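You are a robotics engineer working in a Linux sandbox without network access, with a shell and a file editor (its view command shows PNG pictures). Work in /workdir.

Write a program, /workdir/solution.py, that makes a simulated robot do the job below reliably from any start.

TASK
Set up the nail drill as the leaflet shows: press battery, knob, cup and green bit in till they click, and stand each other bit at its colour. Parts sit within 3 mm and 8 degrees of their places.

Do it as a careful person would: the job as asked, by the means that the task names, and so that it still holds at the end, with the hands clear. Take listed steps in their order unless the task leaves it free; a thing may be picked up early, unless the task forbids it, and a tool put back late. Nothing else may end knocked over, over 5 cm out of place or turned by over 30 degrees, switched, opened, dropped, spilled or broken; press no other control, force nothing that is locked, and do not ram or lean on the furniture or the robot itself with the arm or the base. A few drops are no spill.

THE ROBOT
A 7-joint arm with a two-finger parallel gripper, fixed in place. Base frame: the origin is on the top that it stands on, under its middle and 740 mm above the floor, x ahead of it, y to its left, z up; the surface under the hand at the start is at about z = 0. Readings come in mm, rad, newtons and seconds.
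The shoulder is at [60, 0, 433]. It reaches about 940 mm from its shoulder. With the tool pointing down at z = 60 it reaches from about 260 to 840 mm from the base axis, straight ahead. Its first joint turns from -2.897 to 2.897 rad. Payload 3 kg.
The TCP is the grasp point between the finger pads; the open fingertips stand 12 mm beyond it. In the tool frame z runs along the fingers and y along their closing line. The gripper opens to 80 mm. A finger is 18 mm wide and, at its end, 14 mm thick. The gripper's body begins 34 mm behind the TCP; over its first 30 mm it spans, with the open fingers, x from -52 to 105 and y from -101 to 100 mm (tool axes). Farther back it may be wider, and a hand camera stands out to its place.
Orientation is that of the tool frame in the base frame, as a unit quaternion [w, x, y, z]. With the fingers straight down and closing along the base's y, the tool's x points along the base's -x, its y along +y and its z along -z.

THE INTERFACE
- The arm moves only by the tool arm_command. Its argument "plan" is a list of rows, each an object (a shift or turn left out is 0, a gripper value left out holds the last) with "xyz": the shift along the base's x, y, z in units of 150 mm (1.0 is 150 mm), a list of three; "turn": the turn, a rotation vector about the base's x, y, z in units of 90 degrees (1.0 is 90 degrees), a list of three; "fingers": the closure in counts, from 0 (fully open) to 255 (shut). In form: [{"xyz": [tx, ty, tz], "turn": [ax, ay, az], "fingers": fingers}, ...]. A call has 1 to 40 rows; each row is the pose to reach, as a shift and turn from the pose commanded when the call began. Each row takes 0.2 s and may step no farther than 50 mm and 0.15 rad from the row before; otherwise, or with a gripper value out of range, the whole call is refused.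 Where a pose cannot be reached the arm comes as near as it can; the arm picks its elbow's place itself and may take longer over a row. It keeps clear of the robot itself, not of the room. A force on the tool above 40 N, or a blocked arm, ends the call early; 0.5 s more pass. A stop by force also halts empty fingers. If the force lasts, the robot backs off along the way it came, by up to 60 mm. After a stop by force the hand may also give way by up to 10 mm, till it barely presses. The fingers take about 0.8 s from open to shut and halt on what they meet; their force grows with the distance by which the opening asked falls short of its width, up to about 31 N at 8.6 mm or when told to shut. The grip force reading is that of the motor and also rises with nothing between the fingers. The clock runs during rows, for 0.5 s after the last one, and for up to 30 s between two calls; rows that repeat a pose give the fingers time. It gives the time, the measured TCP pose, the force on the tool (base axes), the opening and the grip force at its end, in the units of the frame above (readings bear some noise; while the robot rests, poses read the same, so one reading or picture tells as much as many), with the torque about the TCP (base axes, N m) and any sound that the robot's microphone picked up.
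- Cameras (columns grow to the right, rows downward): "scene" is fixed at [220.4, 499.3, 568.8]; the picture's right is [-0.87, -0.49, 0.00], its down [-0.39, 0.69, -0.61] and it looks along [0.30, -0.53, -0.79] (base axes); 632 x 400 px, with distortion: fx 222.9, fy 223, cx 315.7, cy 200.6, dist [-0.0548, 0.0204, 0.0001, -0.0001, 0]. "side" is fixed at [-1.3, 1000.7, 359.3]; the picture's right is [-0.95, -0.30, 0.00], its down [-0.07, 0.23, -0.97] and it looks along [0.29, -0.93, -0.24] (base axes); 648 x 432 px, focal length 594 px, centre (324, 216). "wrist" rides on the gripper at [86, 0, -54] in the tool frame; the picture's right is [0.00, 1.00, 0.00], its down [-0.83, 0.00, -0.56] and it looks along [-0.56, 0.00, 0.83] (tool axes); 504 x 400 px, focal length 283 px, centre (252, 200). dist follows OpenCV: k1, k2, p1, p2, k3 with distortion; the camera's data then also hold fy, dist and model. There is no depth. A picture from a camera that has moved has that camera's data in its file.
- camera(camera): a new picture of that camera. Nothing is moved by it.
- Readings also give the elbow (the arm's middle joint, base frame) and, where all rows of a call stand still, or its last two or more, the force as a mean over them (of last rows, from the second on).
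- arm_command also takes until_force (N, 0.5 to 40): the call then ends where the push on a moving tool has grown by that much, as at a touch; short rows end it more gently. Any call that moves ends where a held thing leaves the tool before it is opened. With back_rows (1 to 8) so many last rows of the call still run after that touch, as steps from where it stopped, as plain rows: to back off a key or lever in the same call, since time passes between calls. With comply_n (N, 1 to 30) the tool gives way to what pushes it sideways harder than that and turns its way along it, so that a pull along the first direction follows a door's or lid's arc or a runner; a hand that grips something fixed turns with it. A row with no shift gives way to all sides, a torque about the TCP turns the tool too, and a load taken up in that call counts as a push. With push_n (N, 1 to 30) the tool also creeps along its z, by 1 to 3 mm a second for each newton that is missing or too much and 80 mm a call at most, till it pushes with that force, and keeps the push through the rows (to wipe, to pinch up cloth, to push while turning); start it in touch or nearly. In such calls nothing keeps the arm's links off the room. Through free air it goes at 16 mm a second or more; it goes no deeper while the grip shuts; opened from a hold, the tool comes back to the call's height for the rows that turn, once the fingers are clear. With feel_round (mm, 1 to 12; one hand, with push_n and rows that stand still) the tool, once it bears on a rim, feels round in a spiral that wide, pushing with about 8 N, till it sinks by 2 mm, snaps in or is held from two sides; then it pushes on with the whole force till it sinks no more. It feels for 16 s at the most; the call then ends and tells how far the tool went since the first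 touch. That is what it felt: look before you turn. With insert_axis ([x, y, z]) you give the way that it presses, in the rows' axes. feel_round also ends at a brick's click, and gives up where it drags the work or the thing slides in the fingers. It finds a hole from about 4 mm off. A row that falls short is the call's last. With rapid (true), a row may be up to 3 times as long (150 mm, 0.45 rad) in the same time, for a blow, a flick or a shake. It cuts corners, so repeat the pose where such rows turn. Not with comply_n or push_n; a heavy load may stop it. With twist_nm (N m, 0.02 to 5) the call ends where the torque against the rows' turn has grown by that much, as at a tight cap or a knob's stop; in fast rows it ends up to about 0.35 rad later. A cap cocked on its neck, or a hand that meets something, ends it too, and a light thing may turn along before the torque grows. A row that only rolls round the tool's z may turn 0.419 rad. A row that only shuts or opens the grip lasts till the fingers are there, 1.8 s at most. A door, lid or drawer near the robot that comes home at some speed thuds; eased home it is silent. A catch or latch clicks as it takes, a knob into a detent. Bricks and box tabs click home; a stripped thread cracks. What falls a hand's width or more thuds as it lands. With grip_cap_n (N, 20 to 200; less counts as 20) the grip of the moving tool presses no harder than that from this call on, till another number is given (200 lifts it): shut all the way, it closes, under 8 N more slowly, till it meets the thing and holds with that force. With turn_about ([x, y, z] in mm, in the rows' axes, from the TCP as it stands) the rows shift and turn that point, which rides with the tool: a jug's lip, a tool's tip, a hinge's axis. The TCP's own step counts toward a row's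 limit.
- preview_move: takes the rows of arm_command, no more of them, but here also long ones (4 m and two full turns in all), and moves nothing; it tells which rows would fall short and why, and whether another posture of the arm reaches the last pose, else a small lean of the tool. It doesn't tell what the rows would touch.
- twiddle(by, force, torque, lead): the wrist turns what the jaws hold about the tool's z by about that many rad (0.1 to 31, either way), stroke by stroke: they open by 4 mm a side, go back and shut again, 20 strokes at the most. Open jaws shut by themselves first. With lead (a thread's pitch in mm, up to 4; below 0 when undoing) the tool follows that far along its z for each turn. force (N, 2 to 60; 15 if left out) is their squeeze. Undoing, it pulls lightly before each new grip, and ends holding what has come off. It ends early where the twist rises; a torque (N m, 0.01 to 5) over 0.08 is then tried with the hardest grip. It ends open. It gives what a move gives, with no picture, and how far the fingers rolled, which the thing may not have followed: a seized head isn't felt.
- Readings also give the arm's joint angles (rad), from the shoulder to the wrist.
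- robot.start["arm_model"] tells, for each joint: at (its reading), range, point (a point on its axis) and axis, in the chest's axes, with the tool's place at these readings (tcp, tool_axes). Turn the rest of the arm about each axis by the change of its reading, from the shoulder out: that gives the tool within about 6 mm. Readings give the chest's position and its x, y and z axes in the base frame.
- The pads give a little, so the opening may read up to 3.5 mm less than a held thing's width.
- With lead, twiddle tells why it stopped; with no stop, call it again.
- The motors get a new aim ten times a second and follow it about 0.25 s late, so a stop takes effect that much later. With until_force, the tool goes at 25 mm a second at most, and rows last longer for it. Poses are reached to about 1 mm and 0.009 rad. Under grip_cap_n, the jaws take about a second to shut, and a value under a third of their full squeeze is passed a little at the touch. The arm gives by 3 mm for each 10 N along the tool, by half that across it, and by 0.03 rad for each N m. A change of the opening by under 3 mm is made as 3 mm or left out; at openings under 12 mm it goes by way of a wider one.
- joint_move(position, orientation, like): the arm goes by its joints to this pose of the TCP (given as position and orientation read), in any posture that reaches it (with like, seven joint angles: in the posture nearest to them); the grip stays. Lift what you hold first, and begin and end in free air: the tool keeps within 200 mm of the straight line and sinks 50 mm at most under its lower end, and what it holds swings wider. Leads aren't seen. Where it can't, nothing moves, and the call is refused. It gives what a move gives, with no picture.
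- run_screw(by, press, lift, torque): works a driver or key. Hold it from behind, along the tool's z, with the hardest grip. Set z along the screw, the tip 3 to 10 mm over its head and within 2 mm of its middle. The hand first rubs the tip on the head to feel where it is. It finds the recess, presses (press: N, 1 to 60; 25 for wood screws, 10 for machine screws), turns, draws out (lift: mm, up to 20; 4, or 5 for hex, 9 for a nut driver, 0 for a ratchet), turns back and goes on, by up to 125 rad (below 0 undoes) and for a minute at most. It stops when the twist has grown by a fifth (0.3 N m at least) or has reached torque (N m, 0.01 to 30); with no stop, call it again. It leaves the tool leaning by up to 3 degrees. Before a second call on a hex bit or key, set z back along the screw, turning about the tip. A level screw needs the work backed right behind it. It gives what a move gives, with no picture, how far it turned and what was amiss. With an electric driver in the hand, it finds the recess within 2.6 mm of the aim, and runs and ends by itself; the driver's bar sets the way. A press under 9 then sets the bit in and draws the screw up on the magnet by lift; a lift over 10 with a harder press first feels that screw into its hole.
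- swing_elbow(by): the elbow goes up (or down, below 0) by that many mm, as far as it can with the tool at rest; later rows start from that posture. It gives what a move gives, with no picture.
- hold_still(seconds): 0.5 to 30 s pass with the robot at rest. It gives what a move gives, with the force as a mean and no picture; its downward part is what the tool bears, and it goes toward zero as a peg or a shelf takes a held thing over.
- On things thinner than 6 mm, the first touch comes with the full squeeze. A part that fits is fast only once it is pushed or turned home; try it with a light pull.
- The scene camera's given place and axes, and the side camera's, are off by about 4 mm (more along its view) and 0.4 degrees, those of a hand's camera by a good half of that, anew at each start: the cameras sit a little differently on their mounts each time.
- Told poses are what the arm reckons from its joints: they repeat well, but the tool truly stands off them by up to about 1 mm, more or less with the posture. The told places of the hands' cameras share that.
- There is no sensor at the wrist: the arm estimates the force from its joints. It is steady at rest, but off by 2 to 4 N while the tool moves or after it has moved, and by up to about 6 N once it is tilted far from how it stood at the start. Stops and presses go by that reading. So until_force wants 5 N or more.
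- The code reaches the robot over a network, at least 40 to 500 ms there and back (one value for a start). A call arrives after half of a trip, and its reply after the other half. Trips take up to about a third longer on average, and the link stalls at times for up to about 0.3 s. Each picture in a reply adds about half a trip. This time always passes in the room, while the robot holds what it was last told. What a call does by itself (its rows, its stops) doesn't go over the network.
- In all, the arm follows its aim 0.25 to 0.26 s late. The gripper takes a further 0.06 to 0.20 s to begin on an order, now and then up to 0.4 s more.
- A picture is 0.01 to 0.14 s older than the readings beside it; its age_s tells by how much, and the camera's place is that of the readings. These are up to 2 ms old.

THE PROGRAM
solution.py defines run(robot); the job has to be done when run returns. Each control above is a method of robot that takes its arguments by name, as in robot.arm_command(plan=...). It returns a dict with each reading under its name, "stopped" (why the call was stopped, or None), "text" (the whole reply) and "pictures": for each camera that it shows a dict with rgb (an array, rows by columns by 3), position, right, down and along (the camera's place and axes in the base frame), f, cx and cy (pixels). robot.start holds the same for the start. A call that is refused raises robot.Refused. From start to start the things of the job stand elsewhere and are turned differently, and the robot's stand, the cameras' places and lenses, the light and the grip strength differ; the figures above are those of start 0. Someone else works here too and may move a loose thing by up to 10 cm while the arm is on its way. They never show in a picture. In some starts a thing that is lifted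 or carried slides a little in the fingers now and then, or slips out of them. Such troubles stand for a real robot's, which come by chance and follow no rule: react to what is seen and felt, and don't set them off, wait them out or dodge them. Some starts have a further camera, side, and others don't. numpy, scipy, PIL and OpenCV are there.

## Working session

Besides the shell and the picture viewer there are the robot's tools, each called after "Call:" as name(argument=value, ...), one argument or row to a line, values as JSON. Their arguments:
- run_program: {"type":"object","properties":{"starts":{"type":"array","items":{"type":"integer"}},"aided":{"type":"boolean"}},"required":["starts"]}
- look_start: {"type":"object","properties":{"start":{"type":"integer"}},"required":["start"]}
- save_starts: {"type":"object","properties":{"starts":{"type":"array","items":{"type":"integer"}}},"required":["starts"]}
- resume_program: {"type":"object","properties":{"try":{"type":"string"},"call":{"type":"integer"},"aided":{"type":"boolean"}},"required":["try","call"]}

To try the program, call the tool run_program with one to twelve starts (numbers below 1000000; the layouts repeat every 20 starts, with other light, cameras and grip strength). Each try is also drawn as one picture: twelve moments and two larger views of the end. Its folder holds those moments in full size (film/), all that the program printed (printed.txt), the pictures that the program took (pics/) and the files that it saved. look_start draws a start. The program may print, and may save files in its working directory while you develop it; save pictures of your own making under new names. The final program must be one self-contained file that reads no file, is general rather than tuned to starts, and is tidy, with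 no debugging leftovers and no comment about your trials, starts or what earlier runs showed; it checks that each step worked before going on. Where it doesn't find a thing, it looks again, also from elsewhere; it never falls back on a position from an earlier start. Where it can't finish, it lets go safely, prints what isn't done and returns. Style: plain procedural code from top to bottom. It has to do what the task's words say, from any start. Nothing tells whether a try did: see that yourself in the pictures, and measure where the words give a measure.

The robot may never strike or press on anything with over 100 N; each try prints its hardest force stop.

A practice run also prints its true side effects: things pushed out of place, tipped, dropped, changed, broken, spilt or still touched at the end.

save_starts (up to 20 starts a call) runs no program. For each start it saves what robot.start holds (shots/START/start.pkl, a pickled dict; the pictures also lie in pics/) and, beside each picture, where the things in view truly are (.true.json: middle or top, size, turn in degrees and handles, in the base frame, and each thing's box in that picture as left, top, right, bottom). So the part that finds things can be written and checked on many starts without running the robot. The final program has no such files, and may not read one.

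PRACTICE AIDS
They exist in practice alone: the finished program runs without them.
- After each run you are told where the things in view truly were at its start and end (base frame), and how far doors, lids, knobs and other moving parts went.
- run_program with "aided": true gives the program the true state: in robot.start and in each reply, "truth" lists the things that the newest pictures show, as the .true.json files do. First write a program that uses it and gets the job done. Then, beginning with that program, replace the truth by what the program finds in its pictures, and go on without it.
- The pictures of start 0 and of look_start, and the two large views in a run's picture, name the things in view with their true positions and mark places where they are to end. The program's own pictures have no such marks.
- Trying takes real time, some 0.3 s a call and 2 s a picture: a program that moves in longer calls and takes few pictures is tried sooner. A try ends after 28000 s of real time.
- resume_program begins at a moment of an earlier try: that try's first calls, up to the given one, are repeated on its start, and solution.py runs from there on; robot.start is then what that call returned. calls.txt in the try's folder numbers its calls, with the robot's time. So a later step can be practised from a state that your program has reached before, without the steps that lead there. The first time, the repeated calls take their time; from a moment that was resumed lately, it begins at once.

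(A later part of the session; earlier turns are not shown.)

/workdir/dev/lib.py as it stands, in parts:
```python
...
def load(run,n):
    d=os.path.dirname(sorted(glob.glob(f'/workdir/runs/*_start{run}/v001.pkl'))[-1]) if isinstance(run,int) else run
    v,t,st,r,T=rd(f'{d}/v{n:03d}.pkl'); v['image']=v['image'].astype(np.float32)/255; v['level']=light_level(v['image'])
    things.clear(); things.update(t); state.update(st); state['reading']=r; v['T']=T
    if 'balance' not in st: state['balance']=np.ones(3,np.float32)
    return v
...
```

```bash
cd /workdir; cat > dev/t55.py <<'E'
import pickle,numpy as np,itertools
O=pickle.load(open('/workdir/out/holdsE.pkl','rb'))
def run(col,rel,const,lam,mu,mix=0,show=False):
    errs=[];cs=[]
    for o in O:
        E=o['E']; m=E[:,5]*(1-mix)+4*E[:,6]*mix
        s=m-lam*E[:,2]-mu*abs(E[:,3]); s[E[:,4]<=12]=-99
        trust=0.4 if o['misses'] else 1
        s[0]=m[0]+trust*(rel*max(m[0],0)+const)
        b=s.argmax(); errs.append(E[b,0]); cs.append(E[b,1])
        if show and E[b,0]>5: print('  ',o['run'],o['k'],o['name'],o['misses'],b,E[b,:4].round(1))
    errs=np.array(errs); cs=np.array(cs); return (errs>4).sum(),(errs>6).sum(),(errs>9).sum(),(cs>3.5).sum(),round(errs.mean(),3)
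print('now',run(5,.3,5,0,0,0,True))
R=[]
for mix,rel,const,lam,mu in itertools.product((0,.5,1),(0,.15,.3),(0,3,6),(0,.5,1,1.5,2.5),(0,.5)):
    r=run(5,rel,const,lam,mu,mix); R.append((r[0]+r[1]+2*r[2]+r[3]/2,r,mix,rel,const,lam,mu))
for r in sorted(R)[:14]: print(r)
b=sorted(R)[0]; run(5,*b[3:],b[2],True)
E
python dev/t55.py
```

```text
   022_start263 94 black 0 0 [ 6.7  4.2  2.3 -0.1]
   022_start263 95 black 0 0 [ 6.6  4.   3.1 -0.4]
   022_start263 96 black 0 0 [ 8.   4.9  2.8 -0.3]
   029_start280 109 blue 4 11 [5.  4.2 8.5 1.5]
   029_start288 85 black 0 0 [7.8 2.2 0.3 0.1]
   029_start296 34 black 0 0 [ 5.5  1.1  0.5 -0.2]
   033_start337 218 yellow 1 13 [16.5  4.5 18.9 -0.1]
   034_start341 81 knob 0 12 [7.4 3.3 7.9 8.8]
   034_start341 82 knob 0 24 [7.2 2.3 7.6 8.7]
   034_start341 83 knob 0 22 [7.  2.9 7.6 8.6]
   034_start357 233 black 0 5 [14.1  4.3 15.8  0.1]
   034_start357 236 black 3 0 [6.7 2.5 3.4 1.3]
   034_start357 237 black 4 0 [11.5  3.8  4.2  0.8]
   034_start357 252 yellow 0 0 [5.8 1.3 0.6 0.1]
   034_start357 254 yellow 0 0 [ 6.5  1.4  0.7 -0.6]
   034_start357 255 yellow 0 0 [ 6.3  1.2  0.1 -0.2]
   022_start269 87 black 0 0 [7.2 2.9 2.8 0.9]
   022_start269 88 black 0 13 [ 9.4  3.  12.9  0.5]
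   022_start269 89 black 0 14 [26.8  7.1 25.3  4.8]
   022_start278 54 knob 0 11 [7.  2.1 7.3 1.4]
   022_start278 55 knob 0 15 [27.5  4.  27.9  3.3]
   022_start278 56 knob 0 15 [28.4  3.2 28.6  2.9]
   032_start310 144 black 0 0 [6.5 1.8 3.7 0.2]
   032_start310 145 black 0 0 [ 7.1  1.9  3.6 -0.1]
   032_start310 146 black 1 0 [ 7.1  1.6  3.5 -0.1]
   032_start310 147 black 2 0 [6.7 2.2 3.2 0. ]
   033_start333 164 black 0 0 [6.2 1.7 0.4 0.2]
   033_start333 238 yellow 0 3 [ 8.9  2.5 11.2  0. ]
   033_start339 49 battery 1 1 [ 6.2  2.1  6.4 -1.5]
   034_start359 167 black 0 24 [10.4 10.5 30.2  6.1]
   034_start359 168 black 0 24 [ 7.7  9.4 27.   5.7]
   034_start359 170 black 2 24 [10.9 10.9 29.   5.7]
   034_start359 172 black 4 24 [ 6.1 10.5 27.4  5.5]
now (np.int64(37), np.int64(30), np.int64(9), np.int64(21), np.float64(0.941))
(np.float64(51.5), (np.int64(25), np.int64(17), np.int64(1), np.int64(15), np.float64(0.81)), 1, 0.15, 0, 1, 0)
(np.float64(51.5), (np.int64(26), np.int64(18), np.int64(1), np.int64(11), np.float64(0.818)), 1, 0.3, 0, 1, 0)
(np.float64(54.0), (np.int64(28), np.int64(14), np.int64(1), np.int64(20), np.float64(0.855)), 1, 0, 0, 1, 0)
(np.float64(54.5), (np.int64(25), np.int64(18), np.int64(3), np.int64(11), np.float64(0.82)), 0.5, 0.15, 3, 1, 0)
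(np.float64(54.5), (np.int64(26), np.int64(18), np.int64(2), np.int64(13), np.float64(0.823)), 1, 0, 6, 1, 0)
(np.float64(56.5), (np.int64(26), np.int64(18), np.int64(3), np.int64(13), np.float64(0.818)), 1, 0.15, 0, 1, 0.5)
(np.float64(56.5), (np.int64(26), np.int64(19), np.int64(3), np.int64(11), np.float64(0.826)), 0.5, 0.3, 0, 1, 0)
(np.float64(56.5), (np.int64(27), np.int64(19), np.int64(2), np.int64(13), np.float64(0.829)), 1, 0.15, 3, 1, 0)
(np.float64(57.0), (np.int64(26), np.int64(19), np.int64(3), np.int64(12), np.float64(0.816)), 0.5, 0.15, 0, 1, 0.5)
(np.float64(57.5), (np.int64(26), np.int64(19), np.int64(3), np.int64(13), np.float64(0.819)), 0.5, 0.15, 0, 1, 0)
(np.float64(58.0), (np.int64(26), np.int64(18), np.int64(3), np.int64(16), np.float64(0.821)), 1, 0.15, 0, 0.5, 0.5)
(np.float64(58.0), (np.int64(28), np.int64(17), np.int64(3), np.int64(14), np.float64(0.83)), 1, 0, 3, 1, 0.5)
(np.float64(58.5), (np.int64(26), np.int64(19), np.int64(3), np.int64(15), np.float64(0.825)), 1, 0.15, 3, 0.5, 0.5)
(np.float64(58.5), (np.int64(26), np.int64(19), np.int64(3), np.int64(15), np.float64(0.828)), 1, 0.3, 0, 0.5, 0.5)
   022_start263 94 black 0 0 [ 6.7  4.2  2.3 -0.1]
   022_start263 95 black 0 0 [ 6.6  4.   3.1 -0.4]
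   022_start263 96 black 0 0 [ 8.   4.9  2.8 -0.3]
   029_start280 104 blue 0 1 [5.8 3.6 6.4 1.3]
   029_start288 85 black 0 0 [7.8 2.2 0.3 0.1]
   034_start357 237 black 4 0 [11.5  3.8  4.2  0.8]
   034_start357 252 yellow 0 0 [5.8 1.3 0.6 0.1]
   034_start357 254 yellow 0 0 [ 6.5  1.4  0.7 -0.6]
   034_start357 255 yellow 0 0 [ 6.3  1.2  0.1 -0.2]
   022_start269 87 black 0 1 [6.8 3.3 3.  1.8]
   022_start269 88 black 0 11 [7.  2.3 1.6 1.8]
   022_start269 89 black 0 11 [7.5 3.4 7.1 1.3]
   022_start278 54 knob 0 2 [7.3 1.8 7.5 1.2]
   032_start310 144 black 0 0 [6.5 1.8 3.7 0.2]
   032_start310 145 black 0 0 [ 7.1  1.9  3.6 -0.1]
   032_start310 146 black 1 0 [ 7.1  1.6  3.5 -0.1]
   032_start310 147 black 2 0 [6.7 2.2 3.2 0. ]
   033_start333 164 black 0 0 [6.2 1.7 0.4 0.2]
   033_start339 49 battery 1 1 [ 6.2  2.1  6.4 -1.5]
```

```bash
cd /workdir; ls; wc -l src/*.py; cat src/i_job.py
```

```text
__pycache__
dev
out
pics
runs
shots
solution.py
src
start0
   72 src/a_head.py
  178 src/b_arm.py
  120 src/c_parts.py
  151 src/d_move.py
  226 src/e_see.py
  207 src/f_find.py
  231 src/g_look.py
  217 src/h_plan.py
  323 src/i_job.py
 1725 total


# ---------------------------------------------------------------- taking and placing

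# Where to try next when a part lands beside its way in: along and across the line of sight, in steps.
TRIES = [(0, 0), (1, 0), (-1, 0), (0, 1), (0, -1), (2, 0), (-2, 0), (1, 1), (-1, -1), (1, -1), (-1, 1)]
PATIENCE = 7


def go_to(plan):
    """Takes the arm to the posture that a plan begins with."""
    if not plan:
        raise Failed('the hand has no room')
    if not travel(plan['posture']):
        state['missed'].append(plan['posture'])
        raise Failed('the arm found no way')


def measure_hold(view, *guesses, trust=1.0):
    """Finds how the held part sits in the fingers: as it was gripped, unless the picture is clearly against that.

    With less trust in the grip, the part may more readily have slid, and also across its length.
    """
    name, hand = state['held'], tool()
    pivot = apply(inverse(state['grasped']), PAD)
    pose, rows = fit(name, compose(hand, state['grasped']), [view], (0.3, 0.6, 0.3, 2, 1, 1), axes=hand[1], pivot=pivot)
    best = merit(rows) + trust * (0.3 * max(merit(rows), 0) + 5), pose, rows
    starts = [(guess, pivot, 1.5) for guess in guesses]
    for slide, swivel in grid([0, -4, 4, -9, 9], [0, -0.2, 0.2, -0.45, 0.45]):
        rotation = turn(Y * swivel) @ state['grasped'][1]
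        starts.append(((PAD - rotation @ (pivot + Z * slide), rotation), pivot + Z * slide, 0.25 / trust ** 2))
    for start, point, across in starts:
        axes = hand[1] @ frame(start[1][:, 2], np.cross(Y, start[1][:, 2]))
        pose, rows = fit(name, compose(hand, start), [view], (across, 1, 2, 3, 4, 3), (9, 6, 4, 2, 2), axes, point)
        if merit(rows) > best[0] and len(rows) > 12:
            best = merit(rows), pose, rows
            state['grasped'] = compose(inverse(hand), pose)
    if len(best[2]) > 12 and support(best[2]).mean() < 0.2:
        raise Failed(f'the {name} is not seen in the fingers')
    state['hold'] = compose(inverse(hand), best[1])


def pick(name, plan):
    """Takes a part and lifts it clear."""
    set_fingers(plan['opening'])
    go_to(plan)
    start, grip, views = state['aim'], Z * PARTS[name]['grip'], []
    rise, lay = lift_for(name, things[name]), is_lying(name)
    try:
        for distance in (28, 6, 0):
            views.append(look())
            pose = refine(name, views)
            grasp = shifted(plan['stance'], (apply(pose, grip) - apply(things[name], grip)) * (1, 1, 0))
            tips = apply(grasp, finger_points(gap()))
            if distance or size_of(name)[1] > 15 or (tips[:, 2] - ground_under(tips)).min() > 2.5:
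                feel_to(backed(grasp, distance))
            else:
                feel_to(shifted(grasp, 2 * Z), 2)
                glide(shifted(grasp, -4 * Z), 0.7, until_force=5)
                glide(shifted(grasp, Z * (tool()[0][2] + 0.7 - grasp[0][2])))
        set_fingers(0)
        position, rotation = compose(inverse(tool()), pose)
        squared = frame(rotation[:, 2] * (1, 0, 1), rotation[:, 0])
        middle = (position + rotation @ grip) * (1, 0, 1)
        if not 0.5 * size_of(name)[1] < gap() < width_in(name, (position, rotation)) + 3:
            lose(name)
    except Failed:
        set_fingers(plan['opening'])
        glide(start, 5, until_force=10)
        raise
    del things[name]
    state['held'], state['origin'] = name, pose
    state['hold'] = state['grasped'] = middle - squared @ grip, squared
    try:
        feel_to(shifted(state['aim'], Z * rise), 3, 12)
    except Failed:
        state['failures'][name] += 2
        state['held'], state['lost'] = None, True
        set_fingers(plan['opening'])
        glide(backed(state['aim'], 40), 5, until_force=10)
        raise Failed(f'the {name} did not come away') from None
    feel_to(backed(state['aim'], 40), 6, 12)
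    measure_hold(snapshot(), (middle - rotation @ grip, rotation), state['hold'], trust=0.6 if lay else 1)


def let_go(opening, rise=0):
    """Eases off, rises by so much, opens the fingers and draws them back."""
    name = state['held']
    glide(shifted(state['aim'], Z * ((tool()[0] - state['aim'][0])[2] + rise)), 2)
    things[name], state['held'] = compose(tool(), state['hold']), None
    set_fingers(opening)
    glide(backed(state['aim'], STAND_OFF), 6, until_force=12)


def over_seat(name, height):
    """The tool's pose that has the held part this high over its seat, turned as little as can be."""
    seat = seat_of(name)
    rotation = state['aim'][1] @ state['hold'][1]
    if name == 'battery':
        rotation = frame(Z, seat[1][:, 0] * (seat[1][:, 0] @ rotation[:, 0]))
    home = compose((seat[0], frame(seat[1][:, 2], rotation[:, 0])), inverse(state['hold']))
    if clearance(apply(home, BODY_POINTS)[None], 0, obstacles())[0] < 0:
        raise Failed(f'the hand has no room to put the {name} in')
    return shifted(home, seat[1][:, 2] * height)


def push_in(name, goal, rim):
    """Pushes the tool down towards a pose till the part is home; false if it is held up this high over it."""
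    axis, idle = seat_of(name)[1][:, 2], np.array(state['reading']['force'])
    glide(shifted(goal, -axis), 1.5, until_force=6)
    for _ in range(PARTS[name]['depth'] + 25):
        push, left = (state['reading']['force'] - idle) @ axis, (tool()[0] - goal[0]) @ axis
        if clicked():
            break
        if left > rim and push > 7:
            return False
        if left < -6 or push > (32 if PARTS[name]['clicks'] else 5 if left < 3 else 10):
            break
        if not glide(shifted(state['aim'], -axis), 1):
            break
    return True


def clicked():
    return 'snap' in state['heard'] or 'click' in state['heard']


def press(name):
    """Presses with the shut fingers on a part that stands in its seat; true if it clicks."""
    seat = seat_of(name)
    hold = Z * (TIP + size_of(name)[2]), frame(-Z)
    plan = best_stance(name, seat, hold, 30, False)
    set_fingers(0)
    go_to(plan)
    state['heard'] = ''
    push_in(name, plan['stance'], 30)
    glide(shifted(plan['stance'], Z * 50), 5)
    return clicked()


def place(name):
    """Brings the held part to its seat, puts it in and lets go of it."""
    base, depth, views = base_of(name), PARTS[name]['depth'], []
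    plan = best_stance(name, seat_of(name), state['hold'], depth + HOVER, False)
    go_to(plan)
    state['brought'].add(name)
    try:
        for height in (10, 4, 3):
            views.append(look())
            things[base] = refine(base, views)
            measure_hold(views[-1])
            feel_to(over_seat(name, depth + height), 3)
        sight = frame(Z, seat_of(name)[0] - eye_of(views[-1])[0])
        state['heard'] = ''
        for along, across in TRIES:
            aside = sight @ (along, across, 0) * PARTS[name]['play']
            feel_to(shifted(over_seat(name, depth + 3), aside), 2)
            if push_in(name, shifted(over_seat(name, 0), aside), depth - 3):
                break
            glide(shifted(state['aim'], Z * 7), 3)
            measure_hold(look(), trust=0.4)
        else:
            raise Failed(f'the {name} did not find its way in')
        if not clicked() and not is_end_on(state['hold']):
            offset = offset_from_seat(name, [snapshot()])
            if offset is None or offset > depth - 5:
                raise Failed(f'the {name} did not go in')
    except Failed:
        if state['held']:
            glide(shifted(state['aim'], Z * (depth + 10)), 3, until_force=15)
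        raise
    let_go(plan['opening'])
    finish(name, clicked())


def finish(name, fast):
    """Makes sure that a part in its seat is all the way home."""
    if PARTS[name]['clicks'] and not fast:
        fast = press(name)
        if not fast:
            print(f'No click was heard from the {name}.')
    things[name], view = seat_of(name), snapshot()
    offset = offset_from_seat(name, [view])
    if (is_gone(name, [view]) or (offset or 0) > 4) if fast else (offset is None or abs(offset) > 2):
        if not inspect_seat(name) or abs(things[name][0] - seat_of(name)[0]).max() > 2.5:
            lose(name)
    things[name] = seat_of(name)
    state['seated'].append(name)


def put_down(places=()):
    """Lays the held part down: in one of these poses, else on the open mat, else where it was taken from."""
    name = state['held']
    for pose in (*places, *free_places(name, 30), state['origin']):
        plan = best_stance(name, pose, state['hold'], HOVER, False)
        if plan and travel(plan['posture']):
            if glide(shifted(plan['stance'], Z * 6), 4, until_force=6):
                glide(shifted(plan['stance'], -Z * 12), 1, until_force=5)
            let_go(plan['opening'], abs(tool()[1][2, 1]) * (plan['opening'] - gap()) / 2)
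            inspect(name, things[name])
            return
    raise Failed(f'there was no place to put the {name} down')


def drag(name):
    """Draws a lying part out of a tight place, in the groove between the fingertips."""
    plan = plan_drag(name)
    set_fingers(size_of(name)[1] / 2)
    go_to(plan)
    refine(name, [look()])
    arrived = glide(shifted(plan['stance'], Z * 8), until_force=8)
    if arrived and not glide(shifted(plan['stance'], -Z * 7), 0.7, until_force=5):
        glide(shifted(state['aim'], -2.5 * Z), 1)
        glide(shifted(state['aim'], plan['shift']), 2, until_force=15)
    glide(backed(state['aim'], STAND_OFF), 6, until_force=12)
    inspect(name, shifted(things[name], plan['shift'] / 2))


def is_lying(name, degrees=18):
    return name in things and angle_between(things[name][1][:, 2], Z) > degrees


def prepare(name):
    """Gives the plan to take a part to its seat.

    A lying part is first moved, if that makes it much easier. One that stands on its head is first laid down.
    """
    plan, places = plan_ahead(name, things[name]), []
    for _ in range(5):
        if not is_lying(name) or (plan and plan['cost'] < AWKWARD):
            break
        places, upended = places or good_places(name), is_lying(name, 150)
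        better = [pose for cost, pose in places
                  if (not plan or cost < plan['cost'] - 4) and not (upended and pose[1][2, 2] > 0.9)][:5]
        move = better and plan_pick(name, things[name], rough_holds(name, things[name]), better, HOVER)
        if move:
            pick(name, move)
            put_down([move['goal'], *better])
        elif better and not plan and not upended and (is_lying(name, 60) or state['shyness'] > 1):
            drag(name)
        else:
            break
        if name not in things:
            raise Failed(f'the {name} was lost from sight')
        plan = plan_ahead(name, things[name])
    return plan


def install(name):
    """Gets a part from wherever it is into its place."""
    if state['lost'] or (name not in things and name != state['held']):
        take_stock()
    if base_of(name) not in things or (name not in things and name != state['held']):
        raise Failed(f'the {name} or its place was not found')
    if state['held']:
        measure_hold(snapshot())
        return place(name)
    offset = apply(inverse(seat_of(name)), things[name][0])
    if np.linalg.norm(offset[:2]) < 2.5 and offset[2] < (PARTS[name]['depth'] - 4 if PARTS[name]['clicks'] else 2):
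        return finish(name, False)
    plan = prepare(name)
    if not plan:
        raise Failed(f'the hand cannot get at the {name}')
    pick(name, plan)
    place(name)


def attempt(step, *arguments):
    """Runs a step; false, with a word on why, if it fails."""
    try:
        step(*arguments)
    except (Failed, state['robot'].Refused) as trouble:
        print(f'Trouble: {trouble}.')
        return False
    return True


def next_part():
    """The part whose turn it is. Of the loose bits, those that lie flat need the most room on the dock and go first."""
    waiting, failures = [name for name in PARTS if name not in state['seated']], state['failures']
    if waiting[0] not in RINGS:
        return waiting[0]
    return min(waiting, key=lambda name: (name != state['held'], failures[name] >= PATIENCE,
                                          failures[name] - 3 * is_lying(name, 60), is_lying(name)))


def run(robot):
    """Finds all things, then puts the parts in one by one, each with a few attempts."""
    failures = dict.fromkeys(PARTS, 0)
    state.update(
        robot=robot, reading=robot.start, heard='',
        held=None, hold=None,                       # the part in the fingers and its pose in the tool's frame
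        mount=upright(0, 0, 0), calibrated=False,   # how the camera sits off its told place
        walls=[], azimuths=[50, 15, -20],           # the bounds of the room and the directions to look in
        lost=True, alarms=[],                       # whether things have to be looked for, and which were missed
        seated=[], brought=set(), doubted=[],       # parts that are in, that were at their seat, that may be in
        missed=[], failures=failures, shyness=0)    # what did not work, and how much to vary the next attempt
    state['aim'] = tool()
    glide(shifted(tool(), Z * (430 - tool()[0][2]) - 40 * unit((tool()[0] - SHOULDER) * (1, 1, 0))), 30)
    for _ in range(4):
        if attempt(take_stock):
            break
    for name in BITS:
        if is_lying(name) and not state['held'] and not state['lost']:
            attempt(prepare, name)
    while len(state['seated']) < len(PARTS):
        if state['lost']:
            attempt(take_stock)
        name = next_part()
        if failures[name] >= PATIENCE:
            break
        state['shyness'] = failures[name]
        if state['held'] and (state['held'] != name or failures[name] in (2, 4) and not state['lost']):
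            attempt(put_down)
        if not attempt(install, state['held'] or name):
            failures[name] += 1
        elif len(state['seated']) == len(PARTS):
            attempt(measure_dock)
    if state['held']:
        attempt(put_down)
    attempt(overview, 15)
    waiting = [name for name in PARTS if name not in state['seated']]
    print('Not done: ' + ', '.join(waiting) if waiting else 'The nail drill is set up.')
```

```bash
cd /workdir; cat src/a_head.py src/b_arm.py src/c_parts.py
```

```text
"""Set up the nail drill: battery, knob, cup, handpiece, green bit, then the other bits.

Lengths are in mm. A pose is a pair (position, rotation matrix) in the base frame.
"""
import cv2
import numpy as np
from scipy.spatial import ConvexHull
from scipy.spatial.transform import Rotation

X, Y, Z = np.eye(3)

# What the program knows at the moment: its state (see run) and the poses of the things that it has found.
state = {}
things = {}
dice = np.random.default_rng(0)


class Failed(Exception):
    """A step did not work."""


# ---------------------------------------------------------------- geometry

def unit(v):
    v = np.asarray(v, float)
    return v / (np.linalg.norm(v, axis=-1, keepdims=True) + 1e-12)


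def turn(vector):
    return Rotation.from_rotvec(vector).as_matrix()


def turn_between(start, end):
    return Rotation.from_matrix(end @ start.T).as_rotvec()


def heading(angle):
    return np.stack([np.cos(angle), np.sin(angle), 0 * angle], -1)


def frame(z, x=X):
    """The rotation with this z axis whose x axis is nearest to x."""
    z = unit(z)
    if abs(unit(x) @ z) > 0.9999:
        x = np.roll(z, 1)
    x = unit(x - z * (x @ z))
    return np.stack([x, np.cross(z, x), z], 1)


def angle_between(a, b):
    return np.degrees(np.arccos(np.clip(unit(a) @ unit(b), -1, 1)))


def compose(a, b):
    return a[0] + a[1] @ b[0], a[1] @ b[1]


def inverse(pose):
    return -pose[1].T @ pose[0], pose[1].T


def apply(pose, points):
    return np.asarray(points, float) @ pose[1].T + pose[0]


def shifted(pose, shift):
    return pose[0] + shift, pose[1]


def grid(*axes):
    return np.stack(np.meshgrid(*axes, indexing='ij'), -1).reshape(-1, len(axes))


# ---------------------------------------------------------------- the arm and its room

SHOULDER = np.array([60.0, 0, 433])
JOINT_AXES = (2, 1, 2, 1, 2, 1, 2)
JOINT_STEPS = np.array([[0, 0, 0], [0, 0, 0], [0, 0, 316], [82.5, 0, 0], [-82.5, 0, 384],
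                        [0, 0, 0], [-88, 0, 207]])
JOINT_LOW = np.array([-2.86, -1.72, -2.86, 0.11, -2.86, -0.57, -3.64])
JOINT_HIGH = np.array([2.86, 1.72, 2.86, 3.03, 2.86, 3.12, 2.07])
# Balls (x, y, z, radius) that cover the links, in the frame of the joint that carries them.
LINK_BALLS = {
    2: [(0, 0, -80, 65), (82, 45, 0, 65)],
    3: [(0, -45, 0, 65), (-80, 0, 90, 65)],
    4: [(0, 0, -220, 65), (0, 50, -165, 52), (0, 80, -115, 42), (0, 85, -65, 45), (0, 65, 0, 62)],
    5: [(0, 0, 0, 56), (-45, 0, 0, 56), (-88, 0, -40, 52), (-88, 0, 5, 52), (-88, 0, 45, 50)]}
SHOULDER_BALLS = [(0, 80, 0), (0, -80, 0), (0, 0, 0), (0, 0, -120), (0, 0, -200)]
CAMERA = (np.array([86.0, 0, -54]), frame([-0.5614, 0, 0.8275], Y))
TIP = 12.0


def block(pose, size, rounded=False):
    """An obstacle: a box, or a cylinder along its z."""
    return pose[0], pose[1], np.asarray(size, float) / 2, rounded


def upright(x, y, z, yaw=0.0):
    return np.array([x, y, z], float), turn(Z * yaw)


TABLE = block(upright(0, 0, -500), (4000, 4000, 1000))
LOW_AIR = block(upright(0, 0, -440), (4000, 4000, 1000))
# The robot's plate and its pole, then its pedestal and its fixed links.
STAND = [block(upright(-25, 42, 85), (346, 346, 30)), block(upright(-165, 165, 600), (90, 90, 1000), True),
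         block(upright(0, 0, 35), (280, 280, 70), True), block(upright(0, 0, 160), (200, 190, 120)),
         block(upright(60, 0, 300), (160, 160, 400), True), block(upright(60, 0, 433), (250, 250, 130), True)]


def shell(low, high, step):
    """Points on the faces of a box."""
    points = grid(*[np.linspace(a, b, int(np.ceil((b - a) / step)) + 1) for a, b in zip(low, high)])
    return points[((points == low) | (points == high)).any(1)]


FINGER_POINTS = np.vstack([shell((-9, 0, -5), (9, 14, TIP), 6)] + [
    grid([-10, 0, 10], [y - 10, y], [z]) for y, z in ((18, -11), (23, -17), (27, -23), (27, -29))])
CAMERA_POINTS = apply(CAMERA, shell((-17, -11, -26), (17, 11, 0), 14))
BODY_POINTS = np.vstack([
    shell((-20, -100, -70), (20, 100, -34), 15), shell((-31, -103, -128), (31, 103, -85), 30),
    shell((-52, -17, -80), (-28, 17, -46), 18), grid([-50, -25], [-90, -60], [-135, -105]),
    np.linspace((35, 0, -82), (80, 0, -60), 5), CAMERA_POINTS])


def finger_points(opening):
    finger = FINGER_POINTS + Y * opening / 2
    return np.vstack([finger, finger * (1, -1, 1)])


def distance_to(obstacle, points):
    centre, rotation, half, rounded = obstacle
    local = abs((points - centre) @ rotation)
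    if rounded:
        local, half = np.stack([np.hypot(local[..., 0], local[..., 1]), local[..., 2]], -1), half[1:]
    local = local - half
    return np.sqrt((np.maximum(local, 0) ** 2).sum(-1)) + np.minimum(local.max(-1), 0)


def clearance(points, margins, obstacles):
    """For each set of points (sets by points by 3), the least spare distance to the obstacles, 40 at most."""
    spare = np.full(len(points), 40.0)
    middle = (points.max(1) + points.min(1)) / 2
    reach = np.linalg.norm(points.max(1) - middle, axis=1) + np.max(margins) + 40
    for obstacle in obstacles:
        near = np.flatnonzero((spare > -3) & (distance_to(obstacle, middle) < reach))
        if len(near):
            spare[near] = np.minimum(spare[near], (distance_to(obstacle, points[near]) - margins).min(1))
    return spare


def spin(axis, angles):
    """Rotations about the y (1) or z (2) axis."""
    i, j = (axis + 1) % 3, (axis + 2) % 3
    rotation = np.zeros(np.shape(angles) + (3, 3))
    rotation[..., axis, axis] = 1
    rotation[..., i, i] = rotation[..., j, j] = np.cos(angles)
    rotation[..., j, i] = np.sin(angles)
    rotation[..., i, j] = -np.sin(angles)
    return rotation


def link_frames(joints):
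    """The frames of the seven joints for many postures; the last one is the tool's."""
    position, rotation, frames = np.tile(SHOULDER, (len(joints), 1)), np.eye(3), []
    for k in range(7):
        position = position + rotation @ JOINT_STEPS[k]
        rotation = rotation @ spin(JOINT_AXES[k], joints[:, k])
        frames.append((position, rotation))
    return frames


def carried(frames, points):
    return frames[0][:, None] + np.asarray(points, float) @ frames[1].transpose(0, 2, 1)


def hand_clearance(poses, opening, obstacles):
    """For each pose, how far the hand stays from the obstacles; the robot wants its camera well off its column."""
    column = [each for each in obstacles if each is STAND[4]]
    return np.min([clearance(carried(poses, finger_points(opening)), 0.8, obstacles),
                   clearance(carried(poses, BODY_POINTS), 4, obstacles),
                   clearance(carried(poses, CAMERA_POINTS), 20, column)], 0)


def arm_clearance(joints, obstacles):
    """For each posture, how far the links stay from the obstacles; of the robot itself, the shoulder counts."""
    frames = link_frames(joints)
    others = [each for each in obstacles if not any(each is own for own in STAND[2:])]
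    shoulder = carried(frames[0], SHOULDER_BALLS)
    spare = np.full(len(joints), 40.0)
    for link, balls in LINK_BALLS.items():
        centres, radii = carried(frames[link], np.array(balls)[:, :3]), np.array(balls)[:, 3]
        spare = np.minimum(spare, clearance(centres, radii + 8, others))
        if link >= 4 and len(others) < len(obstacles):
            apart = np.linalg.norm(centres[:, None] - shoulder[:, :, None], axis=-1) - radii
            spare = np.minimum(spare, apart.min((1, 2)) - 75)
    return spare


def postures(pose, rolls=np.arange(-3.6, 2.05, 0.04)):
    """All postures that reach a pose, for these angles of the last joint."""
    hand = pose[1] @ spin(2, -rolls)
    span = pose[0] - hand @ JOINT_STEPS[6] - SHOULDER
    upper, lower = np.hypot(82.5, 316), np.hypot(82.5, 384)
    with np.errstate(invalid='ignore'):
        elbow = np.arccos(((span ** 2).sum(1) - upper ** 2 - lower ** 2) / (2 * upper * lower))
        elbow += np.arctan2(82.5, 316) + np.arctan2(82.5, 384)
        forearm = spin(1, -elbow) @ np.array([82.5, 0, 316]) + JOINT_STEPS[4]
        seen = np.einsum('nij,ni->nj', hand, span)
        spread = np.arccos(forearm[:, 2] / np.hypot(seen[:, 0], seen[:, 2]))
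    found = []
    for side in (1, -1):
        wrist = (np.arctan2(-seen[:, 0], seen[:, 2]) + side * spread + 1) % (2 * np.pi) - 1
        local = np.einsum('nij,nj->ni', spin(1, wrist), seen) * np.sign(forearm[:, :1])
        twist = np.arctan2(-local[:, 1], local[:, 0])
        top = hand @ spin(1, -wrist) @ spin(2, -twist) @ spin(1, -elbow)
        for lean in (1, -1):
            found.append(np.stack([np.arctan2(lean * top[:, 1, 2], lean * top[:, 0, 2]),
                                   lean * np.arccos(np.clip(top[:, 2, 2], -1, 1)),
                                   np.arctan2(lean * top[:, 2, 1], -lean * top[:, 2, 0]),
                                   elbow, twist, wrist, rolls], 1))
    found = np.vstack(found)
    return found[((found > JOINT_LOW) & (found < JOINT_HIGH)).all(1)]


def limit_room(joints):
    return np.minimum(joints - JOINT_LOW, JOINT_HIGH - joints).min(-1)


def strain(joints):
    """How awkward postures are: near the joints' limits, or with the arm twisted."""
    room = np.minimum(joints - JOINT_LOW, JOINT_HIGH - joints)
    return ((np.maximum(0.3 - room, 0) / 0.15) ** 2).sum(-1) + 0.5 * joints[..., 2] ** 2 + 0.15 * joints[..., 4] ** 2


def follow(joints, pose):
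    """The posture that the arm comes to on a straight way to a pose, or None where it cannot."""
    joints = np.array(joints, float)
    for _ in range(40):
        frames = link_frames(joints[None])
        position, rotation = frames[6][0][0], frames[6][1][0]
        error = np.r_[(pose[0] - position) / 300, turn_between(rotation, pose[1])]
        if np.linalg.norm(error) < 1e-3:
            return joints
        axes = np.array([r[0][:, k] for (_, r), k in zip(frames, JOINT_AXES)])
        arms = position - np.array([p[0] for p, _ in frames])
        room = np.clip(np.minimum(joints - JOINT_LOW, JOINT_HIGH - joints) / 0.2, 0.02, 1)
        jacobian = np.hstack([np.cross(axes, arms) / 300, axes]).T * room
        step = room * (jacobian.T @ np.linalg.solve(jacobian @ jacobian.T + 1e-5 * np.eye(6), error))
        joints = np.clip(joints + step * min(1, 0.15 / abs(step).max()), JOINT_LOW + 0.01, JOINT_HIGH - 0.01)
    return None


# ---------------------------------------------------------------- the things and their shapes

def piece(colour, points):
    """A convex piece of a thing: its colour, its corners, the planes that bound it and a ball that holds it."""
    hull = ConvexHull(points)
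    middle = (hull.min_bound + hull.max_bound) / 2
    return dict(colour=colour, corners=hull.points[hull.vertices], planes=np.unique(hull.equations.round(4), axis=0),
                middle=middle, radius=np.linalg.norm(hull.points - middle, axis=1).max())


def lathe(colour, *outline, at=(0, 0)):
    """A round piece from its outline of (z, radius) pairs."""
    circle = heading(np.linspace(0, 2 * np.pi, 32, endpoint=False))
    return piece(colour, np.vstack([circle * radius + (*at, z) for z, radius in outline]))


def slab(colour, length, width, low, high, corner, at=(0, 0)):
    """A box with rounded upright edges."""
    arcs = heading(np.linspace(0, 2 * np.pi, 24, endpoint=False) + np.pi / 24)
    rim = arcs * corner + np.sign(arcs) * (length / 2 - corner, width / 2 - corner, 0)
    return piece(colour, np.vstack([rim + (*at, low), rim + (*at, high)]))


def bit(colour, *head):
    return [lathe(colour, *head), lathe('metal', (0, 1.1), (0.6, 1.55), (26, 1.55))]


RINGS = {'yellow': (-48, -36), 'blue': (-16, -36), 'red': (16, -36), 'black': (48, -36)}
BITS = ('green', *RINGS)
BOARDS = ('first board', 'second board')
LEAFLET_UP = np.array([0.5, 0, 0.866])
BOARD = [slab('wood', 170, 240, -20, 0, 5)]

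# The first piece of a part is the one it is known by. A part's origin is at the end that goes in, its z runs
# to the other end. The origin of the dock and of a board is in its top, the leaflet's in its lower edge.
SHAPES = {
    'dock': [slab('white', 170, 110, -38, -0.2, 12.5), lathe('pink', (0, 15.5), (0.1, 15.5), at=(56, 22))]
    + [lathe(colour, (0, 8.85), (0.1, 8.85), at=at) for colour, at in RINGS.items()],
    'leaflet': [piece('white', grid([0, 3], [-210, 210], [0, 305]) @ np.array([X, Y, LEAFLET_UP]))],
    'first board': BOARD,
    'second board': BOARD,
    'battery': [slab('black', 34.6, 20.6, 0.3, 57.4, 1)]
    + [piece('pink', grid([-16, 16], [10.3 * side, 10.4 * side], [48.5, 54.5])) for side in (1, -1)],
    'knob': [lathe('grey', (18.1, 13.2), (18.2, 13.2)), lathe('metal', (15.7, 14.9), (18.1, 13.2)),
             lathe('metal', (0, 14.9), (15.7, 14.9))],
    'cup': [lathe('pink', (12.3, 14.8), (43.8, 14.8)), lathe('pink', (0, 4.2), (1, 5), (12.3, 5)),
            lathe('hollow', (43.8, 10.5), (43.9, 10.5))],
    'handpiece': [lathe('orange', (0, 9), (1, 10), (61.4, 10)), lathe('black', (61.4, 10), (68, 8.5)),
                  lathe('black', (68, 8.5), (93.3, 7.5)), lathe('metal', (93.3, 7.5), (109.7, 5.8))],
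    'green': bit('green', (26, 4.9), (38, 4.9), (44, 3.7), (49, 1.2)),
    'black': bit('black', (26, 2.7), (30, 5.6), (35, 6.4), (41, 5.1), (44, 2)),
    'red': bit('red', (26, 3.45), (43.5, 5.2), (47, 2.9)),
    'blue': bit('blue', (26, 6), (30, 6), (48, 2.5)),
    'yellow': bit('yellow', (26, 4.95), (45.6, 4.95))}

# In the leaflet's order. grip: the height on the part to hold it at; seat: where its origin belongs on the dock
# (on the handpiece, for the green bit); depth: how far it goes in there; sunk: how far it goes into a board;
# play: how far beside its way in it may come down and still find it.
PARTS = {
    'battery': dict(grip=48, seat=(-56, 22, -26), depth=26, sunk=0, play=1.5, clicks=True),
    'knob': dict(grip=11, seat=(0, 20, 0), depth=11, sunk=0, play=1.2, clicks=True),
    'cup': dict(grip=33, seat=(56, 22, -12), depth=12, sunk=12, play=1.5, clicks=True),
    'handpiece': dict(grip=80, seat=(56, 22, 4), depth=28, sunk=16, play=1.5, clicks=False),
    'green': dict(grip=36, seat=(0, 0, 94), depth=16, sunk=15, play=1.2, clicks=True),
    'black': dict(grip=35.5, seat=(*RINGS['black'], -18), depth=18, sunk=15, play=2, clicks=False),
    'red': dict(grip=41, seat=(*RINGS['red'], -18), depth=18, sunk=15, play=2, clicks=False),
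    'blue': dict(grip=33, seat=(*RINGS['blue'], -18), depth=18, sunk=15, play=2, clicks=False),
    'yellow': dict(grip=37, seat=(*RINGS['yellow'], -18), depth=18, sunk=15, play=2, clicks=False)}


def corners_of(name):
    return np.vstack([each['corners'] for each in SHAPES[name]])


def size_of(name):
    return np.ptp(corners_of(name), axis=0)


def middle_of(name, pose):
    corners = corners_of(name)
    return apply(pose, (corners.min(0) + corners.max(0)) / 2)


def base_of(name):
    return 'handpiece' if name == 'green' else 'dock'


def seat_of(name):
    return compose(things[base_of(name)], upright(*PARTS[name]['seat']))


def blocks_of(name, pose):
    """The obstacles that a thing makes."""
    if name == 'leaflet':
        return [block(compose(pose, (LEAFLET_UP * 152 + (87, 0, -50), frame(LEAFLET_UP))), (204, 424, 310))]
    blocks = []
    for each in SHAPES[name]:
        size = np.ptp(each['corners'], axis=0)
        if size.min() > 1:
            rounded = name in PARTS and name != 'battery'
            blocks.append(block((apply(pose, each['middle']), pose[1]), np.maximum(size, (5, 5, 0)), rounded))
    if name == 'dock':
        blocks.append(block(compose(pose, upright(0, 20, 5.5)), (6, 6, 11), True))
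    return blocks


def fixed_blocks():
    return [TABLE] + STAND + state['walls']


def loose_blocks(*but):
    poses = [*things.items(), *((name, seat_of(name)) for name in state['doubted'] if base_of(name) in things)]
    return [each for name, pose in poses if name not in but for each in blocks_of(name, pose)]


def obstacles(*but):
    """All that the hand has to keep clear of."""
    return fixed_blocks() + loose_blocks(*but)
```

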